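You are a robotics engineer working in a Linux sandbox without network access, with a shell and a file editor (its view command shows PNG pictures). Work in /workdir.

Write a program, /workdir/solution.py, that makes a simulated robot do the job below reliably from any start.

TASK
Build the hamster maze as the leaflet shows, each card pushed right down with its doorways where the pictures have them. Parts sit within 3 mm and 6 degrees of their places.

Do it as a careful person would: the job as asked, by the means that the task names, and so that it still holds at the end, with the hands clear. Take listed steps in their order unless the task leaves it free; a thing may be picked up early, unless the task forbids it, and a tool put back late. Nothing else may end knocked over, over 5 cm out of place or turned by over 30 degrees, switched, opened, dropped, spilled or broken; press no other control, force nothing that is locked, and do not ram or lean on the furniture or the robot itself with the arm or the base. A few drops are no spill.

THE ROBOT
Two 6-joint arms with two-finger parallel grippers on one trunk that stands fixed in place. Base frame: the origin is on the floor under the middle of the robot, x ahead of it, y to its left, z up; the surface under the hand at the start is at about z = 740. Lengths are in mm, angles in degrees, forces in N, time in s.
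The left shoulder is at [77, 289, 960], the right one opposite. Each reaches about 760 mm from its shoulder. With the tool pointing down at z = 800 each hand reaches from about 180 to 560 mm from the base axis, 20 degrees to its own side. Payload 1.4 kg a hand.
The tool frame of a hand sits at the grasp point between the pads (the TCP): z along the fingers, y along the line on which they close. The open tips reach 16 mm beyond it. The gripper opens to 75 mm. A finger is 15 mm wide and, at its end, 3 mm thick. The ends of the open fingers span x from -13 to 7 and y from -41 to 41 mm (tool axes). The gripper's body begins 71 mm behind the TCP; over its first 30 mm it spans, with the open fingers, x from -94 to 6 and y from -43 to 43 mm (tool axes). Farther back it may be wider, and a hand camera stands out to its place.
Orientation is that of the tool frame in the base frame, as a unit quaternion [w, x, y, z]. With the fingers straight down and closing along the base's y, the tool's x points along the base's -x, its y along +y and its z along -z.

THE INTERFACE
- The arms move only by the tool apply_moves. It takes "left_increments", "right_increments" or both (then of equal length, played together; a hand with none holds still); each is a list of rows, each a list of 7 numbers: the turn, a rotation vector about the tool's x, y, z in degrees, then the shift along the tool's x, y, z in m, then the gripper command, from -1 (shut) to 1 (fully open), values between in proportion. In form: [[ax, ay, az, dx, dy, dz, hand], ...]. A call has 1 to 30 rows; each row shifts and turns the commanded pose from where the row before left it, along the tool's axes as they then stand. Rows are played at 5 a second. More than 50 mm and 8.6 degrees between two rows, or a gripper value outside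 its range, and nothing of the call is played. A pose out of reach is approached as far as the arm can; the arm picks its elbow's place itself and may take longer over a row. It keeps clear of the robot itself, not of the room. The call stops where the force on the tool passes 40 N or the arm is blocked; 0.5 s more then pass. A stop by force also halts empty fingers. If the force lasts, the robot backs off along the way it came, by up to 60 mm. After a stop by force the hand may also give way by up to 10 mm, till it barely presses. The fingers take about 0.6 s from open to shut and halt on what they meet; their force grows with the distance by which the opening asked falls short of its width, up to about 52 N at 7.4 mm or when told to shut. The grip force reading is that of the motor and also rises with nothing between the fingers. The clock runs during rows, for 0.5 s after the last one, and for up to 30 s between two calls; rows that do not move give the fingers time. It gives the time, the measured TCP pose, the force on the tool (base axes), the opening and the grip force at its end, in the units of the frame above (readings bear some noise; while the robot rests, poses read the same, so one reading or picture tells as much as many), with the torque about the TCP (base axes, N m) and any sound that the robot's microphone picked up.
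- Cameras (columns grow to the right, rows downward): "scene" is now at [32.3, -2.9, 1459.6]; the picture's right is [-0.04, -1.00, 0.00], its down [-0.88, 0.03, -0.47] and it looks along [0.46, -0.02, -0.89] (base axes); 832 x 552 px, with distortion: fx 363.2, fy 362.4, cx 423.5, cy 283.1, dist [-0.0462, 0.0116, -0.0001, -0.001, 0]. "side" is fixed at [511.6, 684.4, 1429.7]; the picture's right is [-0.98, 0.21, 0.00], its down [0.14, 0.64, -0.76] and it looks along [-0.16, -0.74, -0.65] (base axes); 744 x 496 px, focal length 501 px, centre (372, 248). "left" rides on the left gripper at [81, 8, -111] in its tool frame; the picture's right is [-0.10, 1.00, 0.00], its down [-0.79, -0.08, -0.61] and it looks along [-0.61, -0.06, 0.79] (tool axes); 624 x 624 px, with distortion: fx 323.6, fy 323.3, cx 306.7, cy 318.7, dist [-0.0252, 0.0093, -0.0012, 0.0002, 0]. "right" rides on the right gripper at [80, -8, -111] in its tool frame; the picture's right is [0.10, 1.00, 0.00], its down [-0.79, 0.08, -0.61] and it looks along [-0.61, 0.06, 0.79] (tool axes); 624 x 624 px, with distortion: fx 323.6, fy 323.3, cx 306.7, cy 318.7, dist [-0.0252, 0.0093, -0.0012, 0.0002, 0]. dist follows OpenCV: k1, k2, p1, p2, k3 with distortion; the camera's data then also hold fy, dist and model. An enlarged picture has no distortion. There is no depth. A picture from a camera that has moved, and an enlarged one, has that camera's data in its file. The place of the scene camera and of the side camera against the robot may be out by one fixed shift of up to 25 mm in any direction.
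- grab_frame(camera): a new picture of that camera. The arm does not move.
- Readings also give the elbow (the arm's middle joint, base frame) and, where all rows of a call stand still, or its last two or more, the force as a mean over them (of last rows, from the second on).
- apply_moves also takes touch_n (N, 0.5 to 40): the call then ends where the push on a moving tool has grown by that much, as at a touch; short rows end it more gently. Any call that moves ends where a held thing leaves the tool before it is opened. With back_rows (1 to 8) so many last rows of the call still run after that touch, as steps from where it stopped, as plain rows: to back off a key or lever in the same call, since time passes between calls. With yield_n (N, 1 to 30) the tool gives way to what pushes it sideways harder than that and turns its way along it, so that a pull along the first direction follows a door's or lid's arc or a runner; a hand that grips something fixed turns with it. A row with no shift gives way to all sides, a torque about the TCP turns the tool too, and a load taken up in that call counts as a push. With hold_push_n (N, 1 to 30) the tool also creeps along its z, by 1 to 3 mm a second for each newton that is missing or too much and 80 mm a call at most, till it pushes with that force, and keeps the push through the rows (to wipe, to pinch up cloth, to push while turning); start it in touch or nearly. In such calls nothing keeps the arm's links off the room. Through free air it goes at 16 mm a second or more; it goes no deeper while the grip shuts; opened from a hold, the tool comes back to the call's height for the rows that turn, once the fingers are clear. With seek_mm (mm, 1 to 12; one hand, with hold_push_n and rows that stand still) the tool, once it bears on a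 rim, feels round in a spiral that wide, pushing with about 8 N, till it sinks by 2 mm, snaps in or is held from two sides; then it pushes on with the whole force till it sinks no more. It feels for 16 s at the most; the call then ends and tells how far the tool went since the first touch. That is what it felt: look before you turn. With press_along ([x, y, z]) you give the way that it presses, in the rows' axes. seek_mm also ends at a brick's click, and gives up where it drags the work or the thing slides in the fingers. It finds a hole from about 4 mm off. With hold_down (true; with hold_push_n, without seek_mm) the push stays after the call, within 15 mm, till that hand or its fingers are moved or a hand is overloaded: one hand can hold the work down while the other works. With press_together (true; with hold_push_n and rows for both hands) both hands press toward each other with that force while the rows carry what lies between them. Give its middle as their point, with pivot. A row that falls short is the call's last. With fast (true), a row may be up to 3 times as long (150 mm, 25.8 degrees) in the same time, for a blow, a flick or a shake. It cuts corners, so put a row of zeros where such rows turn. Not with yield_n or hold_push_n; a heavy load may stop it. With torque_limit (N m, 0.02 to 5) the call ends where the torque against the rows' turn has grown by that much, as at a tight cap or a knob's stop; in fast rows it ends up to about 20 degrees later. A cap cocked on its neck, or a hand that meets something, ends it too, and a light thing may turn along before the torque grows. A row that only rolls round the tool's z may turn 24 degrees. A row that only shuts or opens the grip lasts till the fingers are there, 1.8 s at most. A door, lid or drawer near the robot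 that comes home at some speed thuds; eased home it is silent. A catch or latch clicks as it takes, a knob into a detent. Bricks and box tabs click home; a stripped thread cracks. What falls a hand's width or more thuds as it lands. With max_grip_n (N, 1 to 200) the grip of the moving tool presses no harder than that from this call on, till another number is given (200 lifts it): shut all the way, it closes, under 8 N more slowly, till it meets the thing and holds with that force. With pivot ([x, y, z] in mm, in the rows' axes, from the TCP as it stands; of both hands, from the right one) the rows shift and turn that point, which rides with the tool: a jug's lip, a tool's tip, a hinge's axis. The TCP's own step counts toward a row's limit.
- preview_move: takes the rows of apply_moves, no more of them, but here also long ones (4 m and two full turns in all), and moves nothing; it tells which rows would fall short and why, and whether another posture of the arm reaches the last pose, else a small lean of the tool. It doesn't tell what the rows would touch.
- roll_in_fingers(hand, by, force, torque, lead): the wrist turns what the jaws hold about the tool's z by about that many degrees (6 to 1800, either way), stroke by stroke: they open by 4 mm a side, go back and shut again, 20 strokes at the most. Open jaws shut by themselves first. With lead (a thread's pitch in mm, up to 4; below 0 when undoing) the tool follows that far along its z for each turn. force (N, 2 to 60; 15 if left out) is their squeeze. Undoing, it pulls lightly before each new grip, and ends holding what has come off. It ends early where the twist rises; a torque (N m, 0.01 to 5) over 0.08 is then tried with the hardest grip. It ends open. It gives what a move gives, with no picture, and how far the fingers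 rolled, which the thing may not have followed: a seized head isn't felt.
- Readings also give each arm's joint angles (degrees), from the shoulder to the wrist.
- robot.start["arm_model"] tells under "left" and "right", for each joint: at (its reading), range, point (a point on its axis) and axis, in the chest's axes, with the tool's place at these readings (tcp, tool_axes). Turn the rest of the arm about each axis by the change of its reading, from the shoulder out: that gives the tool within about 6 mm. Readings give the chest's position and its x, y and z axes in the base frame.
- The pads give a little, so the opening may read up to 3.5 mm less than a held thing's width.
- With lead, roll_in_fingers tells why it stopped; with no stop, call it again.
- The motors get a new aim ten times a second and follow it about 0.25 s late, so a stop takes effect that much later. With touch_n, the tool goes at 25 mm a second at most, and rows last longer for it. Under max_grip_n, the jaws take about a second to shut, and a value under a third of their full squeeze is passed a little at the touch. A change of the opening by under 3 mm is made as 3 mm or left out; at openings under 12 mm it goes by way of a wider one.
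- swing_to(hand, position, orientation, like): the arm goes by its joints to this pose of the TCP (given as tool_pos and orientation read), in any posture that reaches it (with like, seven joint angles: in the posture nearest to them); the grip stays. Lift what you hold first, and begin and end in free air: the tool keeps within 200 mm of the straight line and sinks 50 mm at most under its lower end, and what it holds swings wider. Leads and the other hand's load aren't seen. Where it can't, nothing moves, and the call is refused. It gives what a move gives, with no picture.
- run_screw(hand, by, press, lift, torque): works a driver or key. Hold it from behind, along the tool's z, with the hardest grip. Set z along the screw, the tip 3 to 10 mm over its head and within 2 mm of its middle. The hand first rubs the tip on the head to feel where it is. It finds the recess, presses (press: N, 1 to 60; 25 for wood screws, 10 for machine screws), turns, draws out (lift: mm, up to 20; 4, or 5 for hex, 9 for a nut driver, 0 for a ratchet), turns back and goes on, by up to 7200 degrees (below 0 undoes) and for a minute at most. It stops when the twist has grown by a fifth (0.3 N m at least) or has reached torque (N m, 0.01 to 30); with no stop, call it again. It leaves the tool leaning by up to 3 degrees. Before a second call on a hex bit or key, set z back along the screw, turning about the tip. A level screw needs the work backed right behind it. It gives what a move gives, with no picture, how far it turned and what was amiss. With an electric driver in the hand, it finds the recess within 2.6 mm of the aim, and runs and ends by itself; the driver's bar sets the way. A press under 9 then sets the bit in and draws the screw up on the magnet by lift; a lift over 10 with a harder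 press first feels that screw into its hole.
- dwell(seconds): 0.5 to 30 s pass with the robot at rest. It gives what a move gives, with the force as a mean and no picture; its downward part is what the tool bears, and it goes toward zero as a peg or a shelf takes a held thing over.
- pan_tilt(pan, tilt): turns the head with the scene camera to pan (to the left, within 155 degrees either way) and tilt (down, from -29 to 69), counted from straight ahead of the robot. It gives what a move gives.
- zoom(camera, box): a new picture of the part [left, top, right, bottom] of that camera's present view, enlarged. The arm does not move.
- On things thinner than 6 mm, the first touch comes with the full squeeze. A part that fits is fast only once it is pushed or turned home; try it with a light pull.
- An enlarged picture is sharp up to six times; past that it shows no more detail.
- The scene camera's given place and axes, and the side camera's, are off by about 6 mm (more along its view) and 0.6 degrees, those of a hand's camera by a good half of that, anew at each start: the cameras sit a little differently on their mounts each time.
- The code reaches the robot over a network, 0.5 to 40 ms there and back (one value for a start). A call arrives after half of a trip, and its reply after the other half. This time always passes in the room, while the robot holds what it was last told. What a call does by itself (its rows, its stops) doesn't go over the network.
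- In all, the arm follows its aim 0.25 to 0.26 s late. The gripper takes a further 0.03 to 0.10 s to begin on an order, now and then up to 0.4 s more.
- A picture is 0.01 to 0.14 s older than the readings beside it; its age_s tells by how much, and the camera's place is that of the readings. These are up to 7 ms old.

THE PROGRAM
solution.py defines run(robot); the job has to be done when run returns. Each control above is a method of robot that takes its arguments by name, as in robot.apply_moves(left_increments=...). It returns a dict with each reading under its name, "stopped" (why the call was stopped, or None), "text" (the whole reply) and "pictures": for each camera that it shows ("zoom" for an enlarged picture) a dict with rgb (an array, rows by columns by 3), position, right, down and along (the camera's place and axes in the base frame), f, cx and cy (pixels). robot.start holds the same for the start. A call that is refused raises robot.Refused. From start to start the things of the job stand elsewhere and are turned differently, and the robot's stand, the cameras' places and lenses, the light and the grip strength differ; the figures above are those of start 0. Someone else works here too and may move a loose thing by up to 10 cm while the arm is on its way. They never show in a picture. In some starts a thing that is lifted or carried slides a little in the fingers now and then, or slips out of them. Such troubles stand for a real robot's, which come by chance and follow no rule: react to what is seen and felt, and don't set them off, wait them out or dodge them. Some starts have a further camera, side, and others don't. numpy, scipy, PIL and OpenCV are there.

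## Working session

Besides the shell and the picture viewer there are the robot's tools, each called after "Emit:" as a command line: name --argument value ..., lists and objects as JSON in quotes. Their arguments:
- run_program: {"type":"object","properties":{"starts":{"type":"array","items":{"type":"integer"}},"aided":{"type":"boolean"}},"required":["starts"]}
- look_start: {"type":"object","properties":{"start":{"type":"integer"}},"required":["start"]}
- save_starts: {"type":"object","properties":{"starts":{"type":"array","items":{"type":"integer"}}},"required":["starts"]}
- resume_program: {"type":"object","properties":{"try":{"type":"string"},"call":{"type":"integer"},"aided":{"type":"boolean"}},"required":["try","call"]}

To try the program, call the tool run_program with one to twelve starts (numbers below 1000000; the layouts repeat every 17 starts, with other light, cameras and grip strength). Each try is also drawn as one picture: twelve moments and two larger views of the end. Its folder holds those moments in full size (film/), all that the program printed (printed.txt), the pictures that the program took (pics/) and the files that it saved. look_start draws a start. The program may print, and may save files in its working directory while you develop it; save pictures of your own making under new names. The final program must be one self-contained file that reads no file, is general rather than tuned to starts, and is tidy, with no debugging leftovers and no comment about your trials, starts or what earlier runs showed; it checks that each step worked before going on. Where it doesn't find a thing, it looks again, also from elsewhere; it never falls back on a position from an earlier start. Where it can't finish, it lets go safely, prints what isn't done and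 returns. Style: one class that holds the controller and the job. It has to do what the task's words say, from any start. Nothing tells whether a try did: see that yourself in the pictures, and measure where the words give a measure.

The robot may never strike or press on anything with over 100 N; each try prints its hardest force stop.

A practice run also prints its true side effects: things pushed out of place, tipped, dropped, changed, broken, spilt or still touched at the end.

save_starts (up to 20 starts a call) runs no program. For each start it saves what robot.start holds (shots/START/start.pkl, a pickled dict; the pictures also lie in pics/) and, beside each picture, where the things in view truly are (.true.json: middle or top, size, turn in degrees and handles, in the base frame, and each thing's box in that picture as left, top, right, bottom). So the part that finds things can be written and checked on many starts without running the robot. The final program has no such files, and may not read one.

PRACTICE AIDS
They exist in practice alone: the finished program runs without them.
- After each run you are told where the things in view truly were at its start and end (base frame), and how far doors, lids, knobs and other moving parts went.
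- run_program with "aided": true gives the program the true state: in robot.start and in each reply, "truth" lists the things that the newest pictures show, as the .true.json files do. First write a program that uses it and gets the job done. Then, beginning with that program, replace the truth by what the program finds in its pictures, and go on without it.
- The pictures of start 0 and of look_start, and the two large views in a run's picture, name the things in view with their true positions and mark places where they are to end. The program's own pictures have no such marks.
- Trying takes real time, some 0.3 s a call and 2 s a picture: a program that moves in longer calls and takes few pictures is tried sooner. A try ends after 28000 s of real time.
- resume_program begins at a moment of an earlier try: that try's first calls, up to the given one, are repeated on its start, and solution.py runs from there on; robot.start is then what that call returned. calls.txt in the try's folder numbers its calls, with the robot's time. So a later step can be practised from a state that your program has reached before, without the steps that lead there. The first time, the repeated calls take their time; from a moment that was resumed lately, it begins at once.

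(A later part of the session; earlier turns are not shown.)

```bash
cd /workdir; cp -r src src_ok4; cat src/a_geometry.py | sed -n 60,160p; cat dev/hook.py; cat dev/full.py dev/ledge.py; cat Q L
```

```text
def gap(frame, other):
    """Six-vector that leads from one pose to the other, in the axes of the first."""
    between = inv(frame) @ other
    return np.r_[between[:3, 3], turn_vector(between)]


def blend(frame, other, share):
    return frame @ nudge(gap(frame, other) * share)


def size(vector):
    return float(np.linalg.norm(vector))


def unit(vector):
    return np.asarray(vector, float) / np.maximum(np.linalg.norm(vector, axis=-1, keepdims=True), 1e-9)


def heading(frame):
    return np.degrees(np.arctan2(frame[1, 0], frame[0, 0]))


# ---------------------------------------------------------------- the arms

SIDES = {"left": 1, "right": -1}
DOWN = spin(1, 180)
JOINT_LOW = np.array([-148.0, -88, 2, -88, 2, -118])
JOINT_HIGH = np.array([173.0, 118, 175, 88, 178, 118])
UPPER_ARM, FOREARM, FOREARM_RISE, WRIST_DROP = 264.0, 245.0, 60.0, 74.0
WRIST = np.array([-44.0, 0, -166.3])


def links(hand, joints):
    """Poses of the six links, each with its origin on its joint, and of the tool."""
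    side, joints = SIDES[hand], np.moveaxis(joints, -1, 0)
    frames = [shift(60, 300 * side, 960) @ spin(2, -side * joints[0])]
    frames.append(frames[-1] @ shift(20) @ spin(1, joints[1]))
    frames.append(frames[-1] @ shift(z=UPPER_ARM) @ spin(1, joints[2] - 90))
    frames.append(frames[-1] @ shift(FOREARM, 0, FOREARM_RISE) @ spin(1, joints[3] - 90))
    frames.append(frames[-1] @ shift(z=-WRIST_DROP) @ spin(0, side * (joints[4] - 90)))
    frames.append(frames[-1] @ spin(2, side * joints[5]))
    frames.append(frames[-1] @ pose(WRIST) @ DOWN)
    return frames


def forward(hand, joints):
    return links(hand, joints)[-1]


def inverse(hand, tool):
    """Joint angles for tool poses (any leading shape) and the reach that is left over, in mm."""
    side = SIDES[hand]
    axes = tool[..., :3, :3] @ DOWN[:3, :3]
    wrist = tool[..., :3, 3] - axes @ WRIST - [60, 300 * side, 960]
    azimuth = np.arctan2(wrist[..., 1], wrist[..., 0])
    c, s = np.cos(azimuth)[..., None], np.sin(azimuth)[..., None]
    outward = c * axes[..., 0, :] + s * axes[..., 1, :]
    across = c * axes[..., 1, :] - s * axes[..., 0, :]
    pitch = np.arctan2(outward[..., 2], axes[..., 2, 2])
    sway = np.arcsin(np.clip(-across[..., 2], -1, 1))
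    roll = np.arctan2(across[..., 0], across[..., 1])
    out = np.hypot(wrist[..., 0], wrist[..., 1]) - 20 + WRIST_DROP * np.sin(pitch)
    up = wrist[..., 2] + WRIST_DROP * np.cos(pitch)
    fore, span = np.hypot(FOREARM, FOREARM_RISE), np.hypot(out, up)
    bend = np.arccos(np.clip((span**2 - UPPER_ARM**2 - fore**2) / (2 * UPPER_ARM * fore), -1, 1))
    shoulder = np.arctan2(out, up) - np.arctan2(fore * np.sin(bend), UPPER_ARM + fore * np.cos(bend))
    elbow = bend + np.arctan2(FOREARM_RISE, FOREARM)
    angles = [-side * azimuth, shoulder, elbow, pitch + np.pi - shoulder - elbow,
              np.pi / 2 + side * sway, side * roll]
    return np.degrees(np.stack(angles, -1)), UPPER_ARM + fore - span


def spare_reach(elbow):
    """Reach that is left at an angle of the elbow, in mm."""
    fore, bend = np.hypot(FOREARM, FOREARM_RISE), np.radians(elbow) - np.arctan2(FOREARM_RISE, FOREARM)
    return np.sign(bend) * (UPPER_ARM + fore - np.sqrt(UPPER_ARM**2 + fore**2 + 2 * UPPER_ARM * fore * np.cos(bend)))


def reading_pose(reply, hand):
    w, *vector = reply[hand + "_orientation"]
    return pose(reply[hand + "_tool_pos"], Rotation.from_quat([*vector, w]).as_matrix())


def slopes_of(function, values):
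    """How a pose changes, in its own axes, with each of the values that it is made from."""
    here = function(values)
    return np.transpose([gap(here, function(values + 0.01 * axis)) / 0.01 for axis in np.eye(len(values))])


def reading_joints(reply, hand):
    """The joint angles as they are read, made finer by the reading of the tool's pose."""
    joints, trust = np.delete(reply[hand + "_joint angles"], 2), np.repeat([0.22, 0.4], 3)
    slopes = slopes_of(lambda values: forward(hand, values), joints) * trust[:, None]
    miss = gap(forward(hand, joints), reading_pose(reply, hand)) * trust
    return joints + np.linalg.solve(slopes.T @ slopes + np.eye(6), slopes.T @ miss)

import pickle,time,traceback,os
np.set_printoptions(precision=2,suppress=True,linewidth=220)
_TC={};MazeBuilder.STEPS=range(9);MazeBuilder.PRESS=False;_TR={};_NEW=[];_F=open('log.txt','w');_K=[];_T=[];_t0=time.time()
def _log(self,*a): print('%4d'%getattr(self,'_n',0),*[round(float(x),2) if isinstance(x,(float,np.floating)) else x for x in a],flush=True,file=_F)
def _keep(self,arm,view):
    _K.append(dict(n=self._n,pic=self._p,hand=arm.hand,camera=view.camera,tool=view.tool,width=arm.width,held=arm.held and self.parts.index(arm.held) if False else next((i for i,p in enumerate(self.parts) if p is arm.held),None),hold=arm.hold,poses=[p.pose for p in self.parts],joints=arm.joints,errors=arm.errors,mount=arm.mount))
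    for name,c,t in _NEW:
        if any(a.held and a.held.name.split()[0 if 'hurdle' not in a.held.name else 1] in name and size(c-(tool_at(a)@a.hold)[:3,3])<90 for a in self.arms): continue
        old=[o for o in _TR.setdefault(name,[]) if np.abs(o[0]-c).max()<1.5 and abs(o[1][0]-t['yaw'])<2 and abs(o[1][1]-t['tilt'])<2]
        if not old:
            if len(_TR[name])>('hurdle' in name): self.log('   TRUE',name,c,'yaw',t['yaw'],'tilt',t['tilt'],'foot',t['foot_top_z'][0]-757)
            _TR[name]=_TR[name][-2 if 'hurdle' in name else 99:]+[(c,(t['yaw'],t['tilt']))]
def _truth(self,arm,tool):
    for name,c,t in _NEW:
        if arm.held.name.split()[0 if 'hurdle' not in arm.held.name else 1] in name:
            P=tool@arm.hold;m=apply(P,arm.held.middle if arm.held.loose else [18,0,57.5] if arm.held.name=='flag' else arm.held.shape.middles[0])
            if size(c-m)<40: self.log('   TRUE held minus est',c-m,'tilt',t['tilt'],'est',np.degrees(np.arccos(P[2,2].clip(-1,1))))
def _keep_side(self,view,part,frame): _K.append(dict(_K[-1],n=self._n,pic=self._p,camera=view.camera,side=True,screen=vars(view.screen),frame=frame,part=[i for i,p in enumerate(self.parts) if p is part][0]))
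MazeBuilder.truth=_truth;MazeBuilder.keep_side=_keep_side
def _trace(self,arm,path,start,free,reply):
    _T.append(dict(n=self._n,hand=arm.hand,start=start,goal=path[-1],steps=len(path),end=arm.joints,aim=arm.aim,free=free,friction=arm.friction.copy(),F=reply[arm.hand+'_force']))
MazeBuilder.MAXSET=3;MazeBuilder.MAXT=1500;_S=[]
def _setback(self):
    _S.append(1)
    if len(_S)>=self.MAXSET: raise RuntimeError('too many setbacks')
MazeBuilder.setback=_setback;MazeBuilder.log=_log;MazeBuilder.keep=_keep;MazeBuilder.trace=_trace
class _Spy:
    def __init__(s,robot): s.r=robot;s.start=robot.start;s.Refused=robot.Refused;MazeBuilder._n=0;MazeBuilder._p=0
    def __getattr__(s,name):
        def call(**kw):
            if time.time()-_t0>MazeBuilder.MAXT: raise RuntimeError('too long')
            t=time.time();r=getattr(s.r,name)(**kw);_TC[name]=_TC.get(name,0)+time.time()-t;MazeBuilder._n+=1
            if r['pictures']: MazeBuilder._p+=1
            if r['pictures'] and 'truth' in r:
                o=np.array([t for t in s.start['truth'] if 'blue' in t['name']][0]['centre'])-[15,190,0];_NEW[:]=[(t['name'],np.array(t['centre'])-[o[0],o[1],757],t) for t in r['truth'] if 'yaw' in t]
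            snd=[l for l in r['text'].split('\n') if 'sound' in l or 'microphone' in l or 'left the' in l]
            if r.get('stopped'): print('STOPPED',MazeBuilder._n,r['stopped'],file=_F)
            if snd: print('SOUND',MazeBuilder._n,snd,file=_F)
            return r
        return call
_run=run
def run(robot):
    try: _run(_Spy(robot))
    except (RuntimeError,MazeBuilder.Setback) as e: print('ABORT',e)
    except Exception: print(traceback.format_exc()[-700:])
    finally: pickle.dump((_K,_T),open('log.pkl','wb'));print('real',round(time.time()-_t0),'cpu',round(time.process_time()),{k:round(v) for k,v in _TC.items()});print('\n'*0)
MazeBuilder.MAXT=6000;MazeBuilder.MAXSET=5
MazeBuilder.MAXT=6000;MazeBuilder.MAXSET=5;MazeBuilder.STEPS=[6,7]
_tries={}
_lu,_sk=MazeBuilder.line_up,MazeBuilder.sink
def _bias(arm):
    if not arm.held: return np.eye(4)
    return shift(2.2 if 'red' in arm.held.name else -2.2) if _tries.get(arm.held.name,0)<1 else np.eye(4)
def _line(self,arm,goal,*a): return _lu(self,arm,goal@_bias(arm),*a)
def _sink(self,arm,goal,*a,**k):
    r=_sk(self,arm,goal@_bias(arm),*a,**k)
    if arm.held: _tries[arm.held.name]=_tries.get(arm.held.name,0)+1
    return r
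MazeBuilder.line_up,MazeBuilder.sink=_line,_sink
#!/bin/bash
# one line per move
./L $1 | awk '$2=="PICK"{printf "\n%s %s %s %s",$1,$3,$4,($4=="left"||$4=="right")?$5:$5" "$6} $2=="CAUGHT"{printf " C@%s",$1} $2=="IN"{printf " IN%s",($NF=="True")?"":"(high)"} $2=="set"{printf " set"} $2=="pressed"{printf " p%s",$3} $2=="placed"{printf " %s %s",$3,$4} $2=="SETBACK"||$1=="STOPPED"||$1=="SOUND"||$2=="SHORT"||$2=="REFUSED"{printf "\n   !! %s\n",substr($0,1,150)} /SLID/{printf " SLID@%s",$1} END{print ""}'
#!/bin/bash
# usage: ./L start  -> log of the newest run of that start
d=$(ls -d /workdir/runs/*_start$1 | tail -1); sed 's/array//g; s/np.float64//g; s/  */ /g; s/\[ /[/g; s/ \]/]/g' $d/log.txt
```

```bash
cd /workdir; cat src/e_parts.py; ls runs | tail -30
```

```text
# ---------------------------------------------------------------- the parts, in the leaflet's order
# A part has its pose, its goal, the turns that leave it looking the same (twins), its feet, the height over
# its goal at which it meets its seat (rim), the share of that under which it stands safely (footing), and
# the miss along its x and y that the seat takes (slack).
# A loose part also has the ways in which it can rest, and those in which it may be set down on the way (stands).

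FINGERTIP = np.array([1.0, 0, 16])
MOVE_COST = 6.0
TIGHT, BARRED = 7.0, 100.0
SKEW = np.array([3, 1.5, 8, 5, 11])
TIP_CORNERS = np.array([(6.0, 0, 15), (-4, 0, 15)])
HOVER = 6.0
GENTLE = 9.0
PATIENCE = 14
SIGHT_LINE = np.linspace((4, 0, 0), (81, 0, -111), 40)
STOPS = [(0, 0, FLOOR), (-42, 10, FLOOR), (30, 25, FLOOR), (-70, 330, 0), (0, 335, 0), (-110, -200, 0), (-110, -300, 0)]


def grasp_at(frame, lean, reach, width, cost):
    """A grasp: the tool's pose in the part's frame, closing along a frame's y with the tips so far past its origin."""
    return Bag(tool=frame @ spin(1, lean) @ DOWN @ shift(z=reach) @ pose(-FINGERTIP), width=width, cost=cost)


def top_grasps(height, places, depths, yaw=0, width=4, cost=0):
    """Grasps on the top of a card: by its faces, or turned by a yaw."""
    return [grasp_at(shift(x, 0, height - depth) @ spin(2, yaw + flip), lean, 0, width,
                     cost + abs(x) / 30 + (max(depths) - depth) / 6)
            for flip in (0, 180) for x in places for depth in depths for lean in range(-50, 56, 5)]


def ring_grasps(frame, reaches, width, cost):
    """Whole rings of 36 grasps round a frame's y."""
    return [grasp_at(frame, lean, reach, width, cost + (max(reaches) - reach) / 4)
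            for reach in reaches for lean in range(0, 360, 10)]


def new_part(name, body, start, goal, half, rim, slack, grasps, **more):
    top = corners_of(body)[..., 2].max()
    feet = np.array([(x * half[0], y * half[1], 0) for x in (-1, 1) for y in (-1, 1)])
    if start is not None:
        palms = carried(np.array([grasp.tool for grasp in grasps]), palm_points())
        grasps = [grasp for grasp, palm in zip(grasps, palms) if distances(palm, body).min() > 5]
    usual = dict(twins=np.eye(4)[None], squeeze=200, skin=body.points[::2], entry=np.zeros(3),
                 middle=corners_of(body).mean((0, 1)), core=body.points[body.points[:, 2] > top - 25][::3],
                 seating=[1, 0.4, 3, 0.6, 1.5, 0.2], swivel=0.5, footing=0.8, home_rim=RACK_TOP, round=False)
    return Bag(name=name, shape=body, pose=start, goal=goal, feet=feet, rim=rim, slack=np.array(slack), grasps=grasps,
               top=top, rise=max(45, rim + 20), home=start, loose=start is None, known=start is not None, done=False,
               patience=PATIENCE, **{**usual, **more})


def loose_part(name, body, goal, half, slack, grasps, middle, rests, stands, twin_step, **more):
    return new_part(name, body, None, goal, half, 3.55, slack, grasps, middle=np.array(middle, float),
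                    rests=[rest @ inv(pose(middle)) for rest in rests], stands=stands,
                    twins=np.array([spin(2, angle) for angle in range(0, 360, twin_step)]), **more)


def cup():
    def rings(profile, count):
        return np.array([start for radius, z in profile for start, _ in circle(0, 0, radius, z, count)])

    grasps = [grasp for z in (11, 15) for grasp in ring_grasps(shift(z=z), (0, 4, 8), 30.5, 0)]
    grasps += ring_grasps(shift(z=11) @ spin(0, 90), (-7.5, -5, 0), 22, 3)
    stands = [np.eye(4), spin(0, 180)] + [spin(2, yaw) @ spin(0, 88) for yaw in range(0, 360, 15)]
    rests = stands + [spin(2, yaw) @ spin(0, roll) for roll in (12, 45, 135) for yaw in range(0, 360, 15)]
    skin = rings([(13.6, 0), (14.8, 1.5), (15, 8), (15.25, 14.5), (15.5, 21), (14.2, 22)], 16)
    core = rings(itertools.product((6, 12), (4, 11, 19)), 8)
    return loose_part("purple cup", cup_shape(), shift(*RING, FLOOR), (0, 0), (2.5, 2.5), grasps, (0, 0, 11), rests, stands,
                      15, skin=skin, core=core, paint=cup_purple, rarely_upturned=0.12, span=190, squeeze=GENTLE, round=True)


def hurdle(name, y):
    grasps = [grasp for x in (0, -8, 8, -16, 16) for grasp in ring_grasps(shift(x, 0, 9), (-2, 1, 4), 12, x * x / 120)]
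    grasps += ring_grasps(shift(z=9) @ spin(2, 90), (-2, 1, 4), 44, 0.5)
    grasps += [grasp for x in (0, -16, 16) for roll in (90, -90)
               for grasp in ring_grasps(shift(x, 0, 9) @ spin(0, roll), (1, 3), 18, 0.5 + x * x / 120)]
    rests = [spin(2, yaw) @ spin(1, pitch) @ spin(0, roll)
             for pitch, rolls in ((0, (0, 45, 90, 135, 180)), (22, (0, 90, -90, 180)), (45, (0, 90, -90, 180)), (90, (0,)))
             for roll in rolls for yaw in range(0, 180 if pitch == roll % 180 == 0 else 360, 12)]
    stands = [spin(2, yaw) @ spin(0, roll) for roll in (0, 90, -90, 180) for yaw in range(0, 180, 15)]
    profile = (5, 0), (6, 1.5), (6, 8.5), (6, 15.5), (4, 18)
    skin = np.array([(x, s * out, z) for x in np.linspace(-22, 22, 15) for s in (1, -1) for out, z in profile])
    core = np.array(list(itertools.product(np.linspace(-19, 19, 9), (-3.5, 3.5), (3, 9, 15))))
    return loose_part(name, hurdle_shape(), shift(0, y, FLOOR) @ spin(2, 90), (22, 5), (0.8, 1.7), grasps, (0, 0, 9), rests,
                      stands, 180, skin=skin, core=core, paint=hurdle_paint, rarely_upturned=0, span=95, squeeze=20)


def flag(start, goal):
    """The flag turns freely on its pole, so it is taken only where the fingers keep well clear of its pennant."""
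    pennant = np.array([(x, 0, z) for x in range(4, 40) for z in range(86, 113, 2) if abs(z - 99) <= (40 - x) * 13 / 36])
    grasps = []
    for yaw, z, lean in itertools.product(range(-60, 61, 5), (66, 70, 78), range(-60, 1, 5)):
        grasp = grasp_at(spin(2, yaw) @ shift(z=z), lean, 1, 8, abs(z - 70) / 20)
        x, y, along = apply(inv(grasp.tool), pennant).T
        back = np.interp(along, FINGER[::-1, 0], FINGER[::-1, 1]) + 0.7
        clear = np.maximum(0.75 * (back - x), along - 15)[np.abs(y) > 2.8].min(initial=5)
        grasp.cost += 1.5 * max(0, 5 - clear)
        grasps += [grasp] * bool(clear > 2.5)
    return new_part("flag", flag_shape(), start, goal, (0, 0), 27.5, (1.5, 1.5), grasps, seating=[1, 1, 3, 2, 2, 8], swivel=6,
                    footing=0.5, home_rim=HOLDER_TOP)


def kit_parts():
    across, parts = spin(2, -90), [cup(), hurdle("right hurdle", -93), hurdle("left hurdle", 93)]
    for name, y, x, doors in (("blue", 190, -31, (-93, 31, 93)), ("yellow", 252, 31, (-93, -31, 93))):
        parts.append(new_part(name + " card", card_shape(121, 56, doors, top_slits=(-62, 0, 62)), shift(15, y),
                              shift(x, 0, FLOOR) @ across, (121, 2), 56, (1, 2), top_grasps(56, range(-60, 61, 15), (16, 22))))
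    for name, y, seat, doors in (("pink", -232, 62, (-62, 62)), ("white", -284, 0, (0, 62)), ("orange", -180, -62, (-62,))):
        parts.append(new_part(name + " card", card_shape(90, 56, doors, low_slits=(-31, 31)), shift(35, y),
                              shift(0, seat, FLOOR), (90, 2), 56, (1, 2), top_grasps(56, range(-56, 57, 7), (12, 16, 20))))
    for name, x, side in (("green", 75, -1), ("red", 0, 1)):
        parts.append(new_part(name + " gate", card_shape(24, 76), shift(x, -345) @ across,
                              shift(side * 98.5, -side * 93, FLOOR) @ across, (24, 2), 56, (1.5, 2),
                              top_grasps(76, range(-12, 13, 6), (12, 16)) + top_grasps(76, (0,), (13, 16), 90, 48, 20),
                              entry=np.array([2.0 * side, 0, 0]), footing=0.65))
    return parts + [flag(shift(100, 345) @ across, shift(*SOCKET, FLOOR) @ across)]


def hand_points(width):
    return np.vstack([finger_points(width), palm_points()])


def tool_costs(arm, relief, tools, openings, rise):
    """Cost of a hand at each tool pose, with the fingers so wide and room to rise; from BARRED up it can't be there."""
    openings = np.broadcast_to(openings, tools.shape[:-2])
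    costs = np.full(openings.shape, np.inf)
    live = (tools[..., 2, 2] < -0.3) & (np.abs(tools[..., 2, 1]) < 0.36)
    joints = np.zeros((2, *openings.shape, 6))
    joints[:, live], leeway = joints_for(arm, np.array([tools[live], shift(z=rise) @ tools[live]]))
    costs[live] = np.where(leeway.min(0) > 7, 40 / leeway.min(0).clip(7) + shunning(arm, joints[0, live]), np.inf)
    costs[live] += 5 * (1 + tools[live][:, 2, 2])
    live = np.isfinite(costs)
    costs[live] += 2.5 * (headroom(relief, carried(tools[live], SIGHT_LINE), 1).min(-1) < 0)
    costs[live] += 6 * np.maximum(0, 0.5 - tools[live][:, 2, :3] @ unit(SIGHT_LINE[-1]))
    for opening in np.unique(openings[live]):
        places, skin = np.argwhere(live & (openings == opening)), hand_points(opening)
        for k in range(0, len(places), 2000):
            chosen = places[k:k + 2000]
            room = body_room(arm, joints[(slice(2), *chosen.T)], opening).min(0)
            costs[tuple(chosen.T)] += np.where(room > 3, np.maximum(0, 20 - room) / 5, np.inf)
            chosen = chosen[room > 3]
            points = carried(tools[tuple(chosen.T)], skin)
            for wide, high, cost in ((8, 2.5, 0.5), (5, 2, 1.2), (3, 1.5, 3), (2, 1.2, 5), (1, 1, 8), (0, 0.5, BARRED)):
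                close = headroom(relief, points, wide).min(-1) < high
                chosen, points = chosen[close], points[close]
                costs[tuple(chosen.T)] += cost
            costs[tuple(chosen.T)] += 4 * (headroom(relief, points, 2) < 0.5).sum(-1)
    return costs


def grasp_costs(arm, relief, frames, grasps, gape, rise):
    """Cost of each grasp on a part at each pose, with the fingers so much wider than the part."""
    tools = np.asarray(frames)[..., None, :, :] @ np.array([grasp.tool for grasp in grasps])
    return tool_costs(arm, relief, tools, np.array([grasp.width for grasp in grasps]) + gape, rise)


def skewed(part, tools, widths, skews):
    """Grasps that are shifted along their x and z and turned about their three axes at the fingertips.

    Gives the tools, centred on what then lies between the fingers, the span of that, and the cost of a poor grip.
    """
    moves = spin(0, skews[:, 2]) @ spin(1, skews[:, 3]) @ spin(2, skews[:, 4])
    moves[:, :3, 3] = FINGERTIP - moves[:, :3, :3] @ FINGERTIP + np.insert(skews[:, :2], 1, 0, axis=1)
    faces = carried(np.linalg.inv(tools), part.skin)[..., 1] / (widths[:, None] / 2 - 1)
    tools = tools @ moves
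    x, y, z = np.moveaxis(carried(np.linalg.inv(tools), part.skin), -1, 0)
    depth = np.min([16 - z, 7 - x, x - np.interp(z, FINGER[::-1, 0], FINGER[::-1, 1])], 0)
    bite = np.min([np.where(side * faces > 1, depth, 0).max(1) for side in (1, -1)], 0)
    low, high = np.where(depth > -1.5, y, 0).min(1), np.where(depth > -1.5, y, 0).max(1)
    tools[:, :3, 3] += tools[:, :3, 1] * (low + high)[:, None] / 2
    costs = 4 * np.maximum(0, 4.5 - bite)**2 + np.abs(skews[:, 2]) * (0.1 + widths / 90) + np.abs(skews[:, 4]) / 5
    return tools, np.ceil(high - low), np.where((bite > 2) & (np.abs(skews) < 2.5 * SKEW).all(1), costs, np.inf)


def standing(part, rotation, spot):
    """Pose of a part that is turned so and stands on a spot."""
    return pose(spot - apply(rotation, part.middle) * [1, 1, 0] - [0, 0, apply(rotation, part.skin)[:, 2].min()]) @ rotation


def misses(feet, frame, goal):
    """How far a part's feet are at a pose from where a goal has them, in the goal's axes."""
    return apply(inv(goal) @ frame, feet) - feet


def least(values):
    return np.unravel_index(values.argmin(), values.shape)


def seat_costs(arm, part, relief, grasps):
    return 1.3 * grasp_costs(arm, relief, part.goal @ part.twins, grasps, 2, part.rise - 8)


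def stopovers(arms, part, relief):
    """Poses in which a loose part can be set down, the cost from each to its goal, and that of each arm's grasps."""
    stops = np.array([standing(part, rotation, spot) for spot in STOPS for rotation in part.stands])
    stops = stops[headroom(relief, carried(stops, part.skin), 14).min(1) > -0.5]
    there = np.array([np.vstack([grasp_costs(arm, relief, some[:, None] @ part.twins, part.grasps, 9, 25).min(1)
                                 for some in np.array_split(stops, 12)]) for arm in arms])
    rings = there.reshape(*there.shape[:2], -1, 36)
    tipped = np.min([np.roll(rings, k, -1) + k * k for k in range(-2, 3)], 0).reshape(there.shape)
    onward = direct = np.array([seat_costs(arm, part, relief, part.grasps).min(0) for arm in arms])
    for _ in range(4):
        costs = (there + [grasp.cost for grasp in part.grasps] + onward[:, None]).min((0, 2)) + MOVE_COST
        onward = np.minimum(direct, (tipped + costs[:, None]).min(1))
    return stops, costs, onward


def tight_pick(arm, part, relief, onward):
    """The cheapest skewed grasp on a part in a tight spot: drawn at random, and narrowed round by round."""
    chance = np.random.default_rng(part.patience)
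    tools = part.twins[:, None] @ np.array([grasp.tool for grasp in part.grasps])
    upward, leeway = (part.pose @ tools)[..., 2, :3], joints_for(arm, part.pose @ tools)[1]
    kinds = np.argwhere((upward[..., 2] < -0.5) & (np.abs(upward[..., 1]) < 0.36) & (leeway > -25) & (onward < BARRED))
    skews, best = np.zeros((len(kinds), 5)), Bag(cost=np.inf)
    for share, count in ((1, 30000), (0.5, 6000), (0.4, 4000), (0.25, 3000), (0.15, 3000), (0.1, 2000)):
        if len(kinds):
            drawn = chance.integers(len(kinds), size=count)
            kinds, skews = kinds[drawn], skews[drawn] + share * SKEW * chance.normal(size=(count, 5))
            widths = np.array([grasp.width for grasp in part.grasps])[kinds[:, 1]]
            batches = zip(*(np.array_split(values, 10) for values in (tools[tuple(kinds.T)], widths, skews)))
            chosen, spans, costs = map(np.concatenate, zip(*(skewed(part, *batch) for batch in batches)))
            live = np.isfinite(costs)
            costs[live] += onward[kinds[live, 1]] + tool_costs(arm, relief, part.pose @ chosen[live], spans[live] + 5, 25)
            order = np.argsort(costs)[:np.isfinite(costs).sum()]
            order = order[np.sort(np.unique(kinds[order], axis=0, return_index=True)[1])][:round(10 + 40 * share)]
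            kinds, skews = kinds[order], skews[order]
            if len(order) and costs[order[0]] < best.cost:
                twin, grasp = part.twins[kinds[0, 0]], part.grasps[kinds[0, 1]]
                best = Bag(cost=costs[order[0]], arm=arm, twin=twin, grasp=grasp, tool=inv(twin) @ chosen[order[0]],
                           span=spans[order[0]])
                best.skew = skews[0]  #D
    return best


def best_pick(arms, part, relief):
    """The arm and grasp that begin the cheapest chain of moves to a part's goal."""
    first = np.array([grasp_costs(arm, relief, part.pose @ part.twins, part.grasps, 5, 25) for arm in arms])
    onward = np.array([seat_costs(arm, part, relief, part.grasps).min(0) for arm in arms])
    if part.loose and (first + onward[:, None]).min() > min(first.min(), TIGHT) + MOVE_COST + 2:
        onward = stopovers(arms, part, relief)[2]
    onward = onward + [grasp.cost for grasp in part.grasps]
    a, twin, g = least(first + onward[:, None])
    grasp = part.grasps[g]
    moves = [Bag(cost=first[a, twin, g] + onward[a, g], arm=arms[a], twin=part.twins[twin], grasp=grasp, tool=grasp.tool,
                 span=grasp.width)]
    if part.loose and first[a, twin, g] > TIGHT:
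        moves += [tight_pick(arm, part, relief, costs) for arm, costs in zip(arms, onward)]
    return min(moves, key=lambda move: move.cost)


def best_place(arms, arm, relief, seat):
    """Where to put the part in a hand, as it is held: at its goal, or else at a stop, tipped a little if need be."""
    part, grasp = arm.held, Bag(tool=inv(arm.hold), width=arm.width + 1)
    costs = seat_costs(arm, part, relief, [Bag(tool=shift(z=1) @ grasp.tool, width=grasp.width)])[:, 0] + (0 if seat else np.inf)
    places = [Bag(cost=costs.min(), pose=part.goal @ part.twins[costs.argmin()], rest=None)]
    if part.loose and costs.min() > MOVE_COST + 4:
        stops, onward, _ = stopovers(arms, part, relief)
        frames, middle = stops[:, None] @ part.twins, pose(apply(arm.hold, part.middle))
        for angle in range(-20, 21, 10):
            tipped = grasp.tool @ middle @ spin(1, angle) @ inv(middle)
            costs = grasp_costs(arm, relief, frames, [Bag(tool=tipped, width=grasp.width)], 9, 25)[..., 0] + onward[:, None]
            rest = frames[least(costs)]
            frame = rest @ tipped @ arm.hold
            lift = apply(rest, part.skin)[:, 2].min() - apply(frame, part.skin)[:, 2].min()
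            places.append(Bag(cost=costs.min() + angle**2 / 100, pose=shift(z=lift) @ frame, rest=rest))
    return min(places, key=lambda place: place.cost)


def refit_hold(views, part, hold):
    """How a carried part now sits in the fingers, from its hand's picture and perhaps one from the side."""
    tool, closely = views[0].tool, len(views) > 1
    hanging = tool @ pose(FINGERTIP * (not part.loose)) @ spin(1, np.degrees(np.arctan2(-tool[2, 0], -tool[2, 2])))
    body = moved(inv(hanging) @ tool @ hold, part.shape)
    sideways = closely and len(in_sight(views[1], body, hanging)[0]) > 15
    firm = [1, 0.3, 1, 0.5, 1, part.swivel] if sideways else [0.05, 0.3, 1.5 if part.loose else 0.05, 0.4, 0.05, 0.4]
    slack = [3 if sideways else 0.3, 0.3, 4, 0.4, 6, part.swivel]
    still, starts = fit_edges(views, body, hanging, firm, (5, 4, 3, 2, 2)), [hanging]
    if closely and still.share < 0.8:
        starts += [hanging @ shift(x, 0, z) @ spin(1, pitch)
                   for x in ((-6, 0, 6) if part.loose and sideways else (0,)) for z in (-3, 3, 10) for pitch in (-6, 0, 6)]
    slid = max((fit_edges(views, body, start, slack, (14, 10, 6, 4, 3, 2, 2)) for start in starts), key=lambda fit: fit.share)
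    apart = np.abs(np.subtract(*(project(views[-1], apply(fit.pose, body.points)) for fit in (slid, still)))).max()
    has_slid = slid.share > still.share + (0.05 if closely else 0.15) and apart > 2.5 and slid.count > max(25, still.count + 5)
    MazeBuilder.log(MazeBuilder, "closely" if closely else "held", round(still.share, 2), int(still.count), still.step, "slid", round(slid.share, 2), int(slid.count), gap(hanging, slid.pose)[[0, 2, 4]], apart, "SLID" if has_slid else "")  #D
    if has_slid or still.share > 0.5:
        return inv(tool) @ (slid if has_slid else still).pose @ inv(hanging) @ tool @ hold
    return hold


def widest_gape(relief, tool, width, least_one):
    """The widest opening beyond a width at which the fingers keep clear of all, up to 22 mm."""
    def room(gape, wide):
        return headroom(relief, apply(tool, hand_points(width + gape)), wide).min()

    return max([least_one] + [gape for gape in (6, 9, 12, 16, 22) if room(gape, 3) >= min(0.5, room(0, 0))])
047_start213
047_start218
047_start220
047_start221
047_start226
048_start234
048_start235
048_start236
048_start237
048_start238
048_start239
048_start240
048_start241
048_start242
048_start243
048_start244
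048_start245
049_start246
049_start247
049_start248
049_start249
049_start250
049_start251
049_start252
049_start253
049_start254
049_start255
049_start256
049_start257
050_start247
```

```bash
cd /workdir; ls runs/049_start247 runs/050_start247; cat runs/049_start247/printed.txt; sed -n 195,250p runs/049_start247/calls.txt | cut -c1-220; cat runs/050_start247/printed.txt | head -30
```

```text
runs/049_start247:
calls.txt
film
film.png
pics
printed.txt
solution.py

runs/050_start247:
calls.txt
film
film.png
printed.txt
solution.py
Trying anew, as there is no free way for the left hand
Trying anew, as there is no free way for the left hand
Trying anew, as there is no free way for the left hand
Stopped, as the left hurdle has slipped out of the fingers
The left hand is not clear, as the left hurdle has slipped out of the fingers
Not in place: left hurdle, blue card, yellow card, pink card, white card, orange card, green gate, red gate, flag
195 378.3 s dwell
196 379.0 s swing_to
197 380.0 s dwell
198 380.8 s swing_to
199 381.8 s dwell
200 382.5 s swing_to
201 383.5 s dwell
202 385.6 s apply_moves
203 386.6 s dwell
204 386.6 s grab_frame
205 387.5 s zoom
206 388.3 s swing_to
207 389.3 s dwell
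208 390.1 s swing_to
209 391.1 s dwell
210 391.8 s swing_to
211 392.8 s dwell
212 393.5 s swing_to
213 394.5 s dwell
214 395.3 s swing_to
215 396.3 s dwell
216 397.0 s swing_to
217 398.0 s dwell
218 399.7 s apply_moves
219 399.7 s grab_frame
220 401.2 s zoom
221 403.7 s apply_moves
222 404.7 s dwell
223 404.7 s grab_frame
224 409.9 s apply_moves
225 410.9 s dwell
226 425.7 s apply_moves
227 426.8 s dwell
228 441.5 s apply_moves
229 442.3 s swing_to
230 443.3 s dwell
231 456.1 s swing_to
232 457.1 s dwell
{'left_tool_pos': [657.4, 117.4, 794.0], 'left_joint angles': [20.9, 75.0, 0.0, 32.3, 39.7, 112.0, 29.0], 'left_force': [0.9, -0.6, 0.0], 'left_gripper_width': 21.0, 'stopped': None}
```

```bash
cd /workdir; cat > /tmp/ag.py <<'E'
import glob,re,numpy as np
rows=[]
for f in sorted(glob.glob('runs/0[3-4]*_start*/log.txt')):
    name=None
    for l in open(f):
        w=l.split()
        if len(w)>2 and w[1]=='PICK': name=w[2]+w[3]
        if 'at grasp' in l:
            v=np.array(re.findall(r'-?\d+\.?\d*(?:e-?\d+)?',l.split('[')[1]),float)
            rows.append((f,name,v))
V=np.array([r[2] for r in rows]);print(len(V))
print(np.percentile(np.abs(V),[50,90,99,100],axis=0).round(1))
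for r in rows:
    if np.linalg.norm(r[2][:3])>4: print(r)
E
python3 /tmp/ag.py; head -20 src/a_geometry.py
```

```text
758
[[0.4 0.2 0.4 0.1 0.2 0.1]
 [0.9 0.6 1.  0.4 0.9 0.3]
 [1.5 1.6 1.5 1.1 1.8 0.6]
 [5.5 5.2 5.9 2.  3.  0.7]]
('runs/032_start32/log.txt', 'flagleft', array([ 0.4 , -1.12,  4.7 ,  0.26, -0.07,  0.06]))
('runs/034_start43/log.txt', 'righthurdle', array([-1.24, -5.18, -1.54,  0.95, -0.27, -0.07]))
('runs/035_start49/log.txt', 'flagleft', array([-1.03, -0.98, -5.9 ,  0.35, -0.27, -0.03]))
('runs/038_start57/log.txt', 'pinkcard', array([ 4.83,  3.56,  0.66, -0.98,  0.98,  0.62]))
('runs/043_start219/log.txt', 'whitecard', array([-5.52, -4.61, -4.75,  1.13, -0.73, -0.57]))
"""Builds the hamster maze of the leaflet with a two-armed robot.

Lengths are in mm and angles in degrees; a pose is a 4 x 4 matrix. The kit's frame lies on the
board under the middle of the maze, x away from the robot, y to its left, z up. The joint readings
miss the true hand by some degrees, so every fine move is aimed by fitting the kit's edges in
the hand's own picture.
"""
import itertools
from types import SimpleNamespace as Bag

import cv2
import numpy as np
from scipy.spatial.transform import Rotation

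# ---------------------------------------------------------------- poses


def turn(vector):
    """Rotation matrix of a rotation vector in degrees."""
    return cv2.Rodrigues(np.radians(np.asarray(vector, float)))[0]
```

```bash
cd /workdir; echo "MazeBuilder.MAXT=6000;MazeBuilder.MAXSET=6;MazeBuilder.STEPS=[0]" > dev/first.py; python3 dev/mk.py dev/first.py; cat dev/mk.py build.py
```

```text
2088 lines
import sys,subprocess
subprocess.run(['python3','/workdir/build.py'])
s=open('/workdir/solution.py').read()+''.join(open(f).read() for f in sys.argv[1:])
open('/workdir/solution.py','w').write(s);compile(s,'s','exec')
import glob,sys,re
s=''.join(open(f).read() for f in sorted(glob.glob('/workdir/src/[a-y]*_*.py')))
if 'final' in sys.argv: s=''.join(l for l in s.splitlines(True) if not l.rstrip().endswith('#D'))
else: s+=open('/workdir/dev/hook.py').read()
open('/workdir/solution.py','w').write(s);compile(s,'solution.py','exec');print(len(s.splitlines()),'lines')
```

Emit:
run_program --starts '[247]' --aided true

```text
start 247: the program ran to its end; ended at 781 s after 466 calls; force stops 0; side effects: none; picture: runs/051_start247/film.png
truly, at the start (base frame, mm): striped hurdle middle [461.0, 237.0, 766.0], turned 175.0 degrees; striped hurdle middle [646.0, 127.0, 766.0], turned 180.0 degrees; purple treat cup middle [495.0, 374.0, 751.0], turned 180.0 degrees; blue maze card middle [538.0, 150.0, 785.0], turned 0.0 degrees; yellow maze card middle [538.0, 212.0, 785.0], turned 0.0 degrees; pink maze card middle [558.0, -272.0, 785.0], turned 0.0 degrees; white maze card middle [558.0, -324.0, 785.0], turned 0.0 degrees; orange maze card middle [558.0, -220.0, 785.0], turned 0.0 degrees; green start gate middle [598.0, -385.0, 795.0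], turned -90.0 degrees; red goal gate middle [523.0, -385.0, 795.0], turned -90.0 degrees; black maze flag middle [623.0, 287.0, 814.0], turned -90.0 degrees
truly, at the end (base frame, mm): striped hurdle middle [522.0, -134.0, 772.0], turned -90.0 degrees; striped hurdle middle [522.0, 53.0, 772.0], turned 89.0 degrees; purple treat cup middle [586.0, -134.0, 774.0], turned 62.0 degrees; blue maze card middle [538.0, 150.0, 785.0], turned 0.0 degrees; yellow maze card middle [538.0, 212.0, 785.0], turned 0.0 degrees; pink maze card middle [558.0, -272.0, 785.0], turned 0.0 degrees; white maze card middle [558.0, -324.0, 785.0], turned 0.0 degrees; orange maze card middle [558.0, -220.0, 785.0], turned 0.0 degrees; green start gate middle [598.0, -385.0, 795.0], turned -90.0 degrees; red goal gate middle [523.0, -385.0, 795.0], turned -90.0 degrees; black maze flag middle [623.0, 287.0, 814.0], turned -90.0 degrees
Trying anew, as the purple cup has turned too far in the fingers
Not in place: blue card, yellow card, pink card, white card, orange card, green gate, red gate, flag
real 832 cpu 184 {'apply_moves': 333, 'dwell': 141, 'grab_frame': 66, 'pan_tilt': 5, 'zoom': 47, 'swing_to': 59}
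```

```bash
cd /workdir; ./Q 247; ./L 247 | awk '/PICK.*hurdle/{p=1} p' | cut -c1-230 | head -120
```

```text
26 purple cup left 14.3 SLID@85 C@85
   !!  87 SETBACK the purple cup has turned too far in the fingers
 set
116 purple cup right 5.4 IN
   !!  176 SHORT right None ["right hand out of reach, approached as far as the arm can: row 1 (row 1: the arm can't take that pose from this posture; short
 True 0.43
191 right hurdle left 17.7 set
247 right hurdle right 5.3 IN
   !!  307 SHORT right None ["right hand out of reach, approached as far as the arm can: row 1 (row 1: the arm can't take that pose from this posture; short
 True 0.52
329 left hurdle left 30.3 set
397 left hurdle left 8.5 IN True 0.34
 191 PICK right hurdle left 17.7 width 12 span 12 gape 5 [0.76 -0.06 -0.64] [-82.99 278.88 21.34]
 192 route 1 0.0 67
 196 look left 0.81 1068 [0.42 -0.36 -0.23 -0.07 -0.03 0.07] [0.08 0.07 0.07 0.02]
 197 follow 0.96 162 1.0 [-0.16 -0.08 -0.15]
 202 look left 0.84 741 [-0.29 0.07 -0.82 -0.09 -0.02 -0.04] [0.07 0.07 0.05 0.03]
 203 follow 0.89 145 1.0 [0.89 0.07 -0.06]
 212 look left 0.78 471 [-0.13 -0.26 -0.28 0. -0.02 0.07] [0.1 0.1 0.05 0.05]
 213 follow 0.87 70 0.46 [0.76 0.12 0.06]
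 215 at grasp [0.59 0.88 0.75 -0.32 -0.47 -0.07]
 216 width 11.2
 217 look left 0.79 476 [-0.64 -0.34 -0.02 0.06 -0.14 0.04] [0.1 0.09 0.05 0.04]
 218 gripped 0.7 27 [0.32 -0.01 0.34 0.74 -0.64 0.] [1.12 0.23 0.19 1.28 0.43 0.59] [0.04 0.13 0.18 0.5 0.57 -0.61]
 218 gripped 0.7 27 [0.33 -0.01 0.34 0.77 -0.63 0.11] [1.13 0.23 0.19 1.25 0.43 0.59] [0.04 0.11 0.18 0.47 0.57 -0.58]
 218 gripped 0.71 29 [0.57 -0.04 0.34 0.53 -0.57 0.04] [1.05 0.23 0.18 1.01 0.4 0.57] [0.05 -0.02 0.18 0.14 0.52 -0.46]
 221 look left 0.79 758 [0.72 0.1 -0.02 -0. 0.05 0.02] [0.08 0.07 0.06 0.04]
 221 held 0.59 22 [-0. 0.05 -1.21 -0.01 0. 0.01] slid 0.93 25 [0.01 -1.48 5.07] 6.86 
 221 TRUE held minus est [0.25 -0.39 -1.8] tilt 1 est 0.67
 221 PLACE 16.5 [-110. -200. 0.] [-0. 0. 1.] False
 221 route 7 0.0 96
 225 look left 0.78 709 [0.02 0.23 0.05 0.18 -0.1 -0.] [0.1 0.14 0.13 0.05]
 225 held 0.79 34 [0. -0.19 1.02 0.1 -0. 0.08] slid 0.79 34 [0.01 1.07 -0.24] 0.26 
 225 TRUE held minus est [0.19 -0.4 -0.6] tilt 1 est 0.78
 232 look left 0.8 433 [-0.3 0.23 -0.59 -0. 0.21 -0.07] [0.14 0.14 0.15 0.06]
 232 held 0.75 33 [0. 0.1 -0. -0.05 -0. -0.01] slid 0.81 22 [0. -1.43 4.74] 4.29 
 232 TRUE held minus est [0.64 -0.23 -0.44] tilt 1 est 0.56
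 234 set down [-1.06 -0.53 0.47 0.07 0.15 -0.11] 0.47
 239 route 1 0.0 76
 242 route 1 0.0 34
 246 look right 0.84 1253 [-0.35 -0.61 0.02 -0.05 -0.1 -0.01] [0.09 0.08 0.15 0.02]
 246 TRUE striped hurdle [-111. -200. 9.] yaw 135.0 tilt 0 foot 0.0
 247 examine right hurdle [-110. -200. 9.] 0.89 158 0.85 [-110.84 -199.89 9.] [-0. -0. 1.] [(1.09, 0), (0.95, 180), (0.53, 90), (0.53, 39)]
 247 study [1.09 0.95 0.53 0.53]
 247 PICK right hurdle right 5.3 width 12 span 12 gape 22 [0.12 -0.12 -0.98] [-106.69 -204.03 26.9]
 248 route 1 0.0 29
 251 look right 0.88 1018 [0.37 -0.45 0.1 -0.18 -0.02 -0.03] [0.06 0.07 0.12 0.02]
 252 follow 0.95 158 1.0 [-0.06 0.13 -0.02]
 257 look right 0.88 894 [-0.14 -0.01 0.14 -0.12 -0.13 0.02] [0.05 0.06 0.12 0.02]
 258 follow 0.93 155 1.0 [0.13 0. 0.01]
 263 look right 0.87 759 [-0.11 -0.06 -0.11 -0.06 -0.06 -0.] [0.04 0.05 0.12 0.02]
 264 follow 0.95 158 1.0 [-0.06 -0.08 -0.01]
 264 at grasp [0.27 -0.4 0.31 0.15 0.09 -0.06]
 265 width 11.2
 266 look right 0.87 711 [0.02 -0.04 -0.19 0. -0.08 0.02] [0.05 0.05 0.1 0.02]
 267 gripped 0.91 102 [0.05 0.01 0.12 -0.07 -0.18 -0.24] [0.26 0.25 0.33 0.52 0.47 0.19] [-0. 0. 0.13 0.04 0.18 -0.25]
 267 gripped 0.91 103 [0.05 0.02 0.12 -0.24 -0.02 -0.23] [0.26 0.25 0.33 0.52 0.47 0.19] [-0. -0. 0.13 0.04 0.18 -0.25]
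 267 gripped 0.88 101 [0.29 -0.22 0.08 0.21 0.77 -0.17] [0.24 0.23 0.34 0.8 0.72 0.2] [0.54 -0.01 -0.06 0.06 -0.69 -0.19]
 270 look right 0.89 920 [0.12 -0.41 -0.15 -0.02 -0.05 0.] [0.05 0.06 0.12 0.02]
 270 held 0.86 99 [0. -0.01 -0.37 0.09 0. -0.05] slid 0.87 100 [-0.05 -1.3 2.9] 3.13 
 270 TRUE held minus est [-0.29 0.28 -0.88] tilt 1 est 0.89
 270 PLACE 6.0 [0. -93. 6.] [0. 0. 1.] True
 270 route 3 0.0 79
 274 look right 0.84 1054 [1.31 1.81 -0.05 -0.07 0.06 0.08] [0.1 0.05 0.08 0.02]
 277 overview 0.79 [0.09 0.1 -0.09 -0.04 -0.02 -0.]
 278 side view scene 0.89 483 [-0.01 -0.04 0.51 0.03 -0.03 0.] [0.15 0.07 0.22]
 278 closely 0.93 194 [-0.32 0.05 0.8 0.01 0.22 -0.09] slid 0.93 194 [-0.34 0.84 0.3] 0.08 
 278 held 0.91 105 [0. 0.01 -0.09 0.08 0. -0.01] slid 0.91 105 [0.06 -0.16 0.06] 0.04 
 278 TRUE held minus est [-0.36 0.05 0.58] tilt 1 est 0.51
 283 look right 0.83 723 [0.31 -0.13 -0.04 0.04 0.14 0.07] [0.07 0.02 0.05 0.03]
 283 held 0.79 39 [-0. 0. -0.03 -0.04 0. 0.05] slid 0.81 40 [-0. -0.16 0.36] 0.39 
 283 TRUE held minus est [-0. -0.12 0.47] tilt 1 est 1.2
 283 hover [1.48 0. 2.5 1.48 0.01 2.6] 10.98
 294 look right 0.82 643 [0.87 0.85 0.25 -0.26 0.05 0.04] [0.07 0.02 0.05 0.03]
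 294 held 0.84 20 [-0. 0.02 0.07 -0.01 -0. 0.02] slid 0.84 20 [-0. 0.18 -0.28] 0.3 
 294 TRUE held minus est [-0.33 -0.39 0.61] tilt 0 est 0.18
 294 hover [-0.11 0.07 2.53 -0.16 0.29 2.57] 3.94
 296 down [0.03 0.41 2.96 0.41 0.03 0.31]
 298 down [-0.1 0.61 -0.67 0.67 0.11 0.29]
 298 IN right hurdle True
 303 route 1 0.0 67
 307 SHORT right None ["right hand out of reach, approached as far as the arm can: row 1 (row 1: the arm can't take that pose from this posture; short by 0.0 mm and 3.0 degrees)"]
 309 look right 0.87 1303 [-0.17 0.46 0.53 -0.09 0.03 -0.14] [0.06 0.08 0.07 0.02]
 309 TRUE striped hurdle [-1. -94. 15.] yaw -90.0 tilt 0 foot 6.0
 310 examine right hurdle [0. -93. 15.] 0.74 76 0.91 [-0.86 -93.76 15.] [0. 0. 1.] [(0.91, 0), (0.9, 161), (0.75, 90), (0.69, 90)]
 310 study [0.91 0.9 0.75 0.69]
 310 route 1 0.0 64
 315 look right 0.85 1244 [0.63 -0.49 0.01 0.11 -0.01 0.19] [0.07 0.05 0.06 0.01]
 316 examine right hurdle [-0.86 -93.76 15.] 0.93 104 0.67 [-0.5 -93.72 15.] [0. 0. 1.] [(1.03, 0), (0.77, 90), (0.77, 180), (0.71, 90)]
 316 study [1.9 1.03 1.56 0.95]
 316 placed True 0.52 [-0.5 -0.72 0.]
 316 route 1 0.0 75
 319 route 1 0.0 49
 323 look left 0.79 847 [-0.34 -0.52 0.35 0.03 -0.1 0.11] [0.08 0.05 0.05 0.02]
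 324 examine left hurdle [124.55 167.11 9.] 0.84 130 0.55 [123.12 166.98 9.] [0. 0. 1.] [(0.93, 0), (0.83, 0), (0.81, 180), (0.74, 180)]
 324 study [0.93 0.83 0.81 0.74]
 324 route 1 0.0 33
 328 look left 0.82 809 [0.25 -0.08 0.17 0.02 -0.22 -0.01] [0.11 0.06 0.07 0.02]
 329 examine left hurdle [123.12 166.98 9.] 0.9 147 0.6 [123.23 166.97 9.] [0. 0. 1.] [(1.01, 0), (0.93, 0), (0.83, 180), (0.79, 180)]
 329 study [1.93 1.78 1.62 1.51]
 329 PICK left hurdle left 30.3 width 12 span 15.0 gape 5 [-5.69 2.02 -11.39 -8.75 -11.25] [0.62 0.19 -0.76] [134.68 165.35 24.75]
 330 route 1 0.0 25
 333 look left 0.86 306 [1.72 0.81 -1.32 0.31 -0.37 0.05] [0.15 0.06 0.12 0.05]
 334 follow 0.86 138 0.22 [-0.23 -0.26 -0.37]
 337 look left 0.74 212 [1.66 -0.03 0.78 -0.01 0.04 0.23] [0.14 0.11 0.09 0.09]
 338 follow 0.85 137 0.07 [-0.42 0.06 0.1]
 353 look left 0.76 171 [-0.47 0.42 0.71 -0.19 -0.06 0.03] [0.18 0.15 0.09 0.12]
 354 follow 0.82 132 0.12 [0.79 -0.06 0.37]
 366 at grasp [2.72 0.98 0.83 0.24 0.82 0.25]
 367 width 11.2
 368 look left 0.76 186 [1.14 -0.13 -0.3 0.17 0.09 -0.05] [0.09 0.15 0.11 0.13]
 368 TRUE striped hurdle [122. 165. 10.] yaw -167.0 tilt 3 foot 0.0
 369 gripped 0.9 112 [0.15 0.12 0.43 0.45 -0.94 -0.49] [0.65 0.15 0.23 0.34 0.38 0.18] [0.22 -0.01 0.52 -0.11 1.05 -0.48]
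 369 gripped 0.85 88 [-0.62 -0.15 0.3 1.13 -0.04 6.27] [0.71 0.17 0.24 0.57 0.57 0.2] [-0.01 0.03 0.4 -0.65 -0.01 -0.4]
 369 gripped 0.18 22 [0.01 -0.03 -0. 0.06 0.03 -0.03] [1.13 0.2 0.32 1.4 1. 0.95] [0.09 1.04 -0.12 -10.81 -0.06 -9.32]
 372 look left 0.76 258 [1.36 -0.14 -0.15 0.34 -0.15 0.18] [0.13 0.09 0.09 0.06]
 372 held 0.74 93 [0. -0.08 -0.35 -0.04 0. -0.02] slid 0.75 95 [0. -0.67 2.25] 3.94 
 372 TRUE held minus est [-0.31 0.16 -0.5] tilt 4 est 3.74
 372 PLACE 17.1 [0. 335. 0.] [0. -0. 1.] False
 372 route 8 0.0 83
 376 look left 0.71 691 [-0.14 0.37 0.39 -0.05 0.02 -0.11] [0.12 0.07 0.09 0.03]
 376 held 0.82 103 [0. -0.01 -0.08 0.09 0. 0.02] slid 0.81 102 [0.04 -0.1 0.72] 0.98 
 376 TRUE held minus est [-1.65 0.34 0.34] tilt 1 est 0.82
 385 look left 0.76 556 [-0.11 -0.06 0.12 -0.1 -0.01 0.] [0.12 0.06 0.09 0.05]
 385 held 0.81 101 [0. 0.02 -0.13 0.06 0. 0.05] slid 0.78 98 [0.04 -0.11 0.82] 1.0 
 385 TRUE held minus est [-1.29 0.17 0.32] tilt 1 est 0.77
 387 set down [-0.45 -0.58 -0.26 0.04 -0.3 0.32] -0.26
 392 route 1 0.0 27
 396 look left 0.84 1042 [0.17 -0.37 0.15 -0.01 -0.01 -0.08] [0.12 0.06 0.1 0.02]
 396 TRUE striped hurdle [-2. 335. 9.] yaw 151.0 tilt 0 foot 0.0
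 397 examine left hurdle [0. 335. 9.] 0.94 146 1.0 [-1.99 335.43 9.] [0. 0. 1.] [(1.17, 0), (0.93, 180), (0.5, 135), (0.5, 90)]
 397 study [1.17 0.93 0.5 0.5]
```

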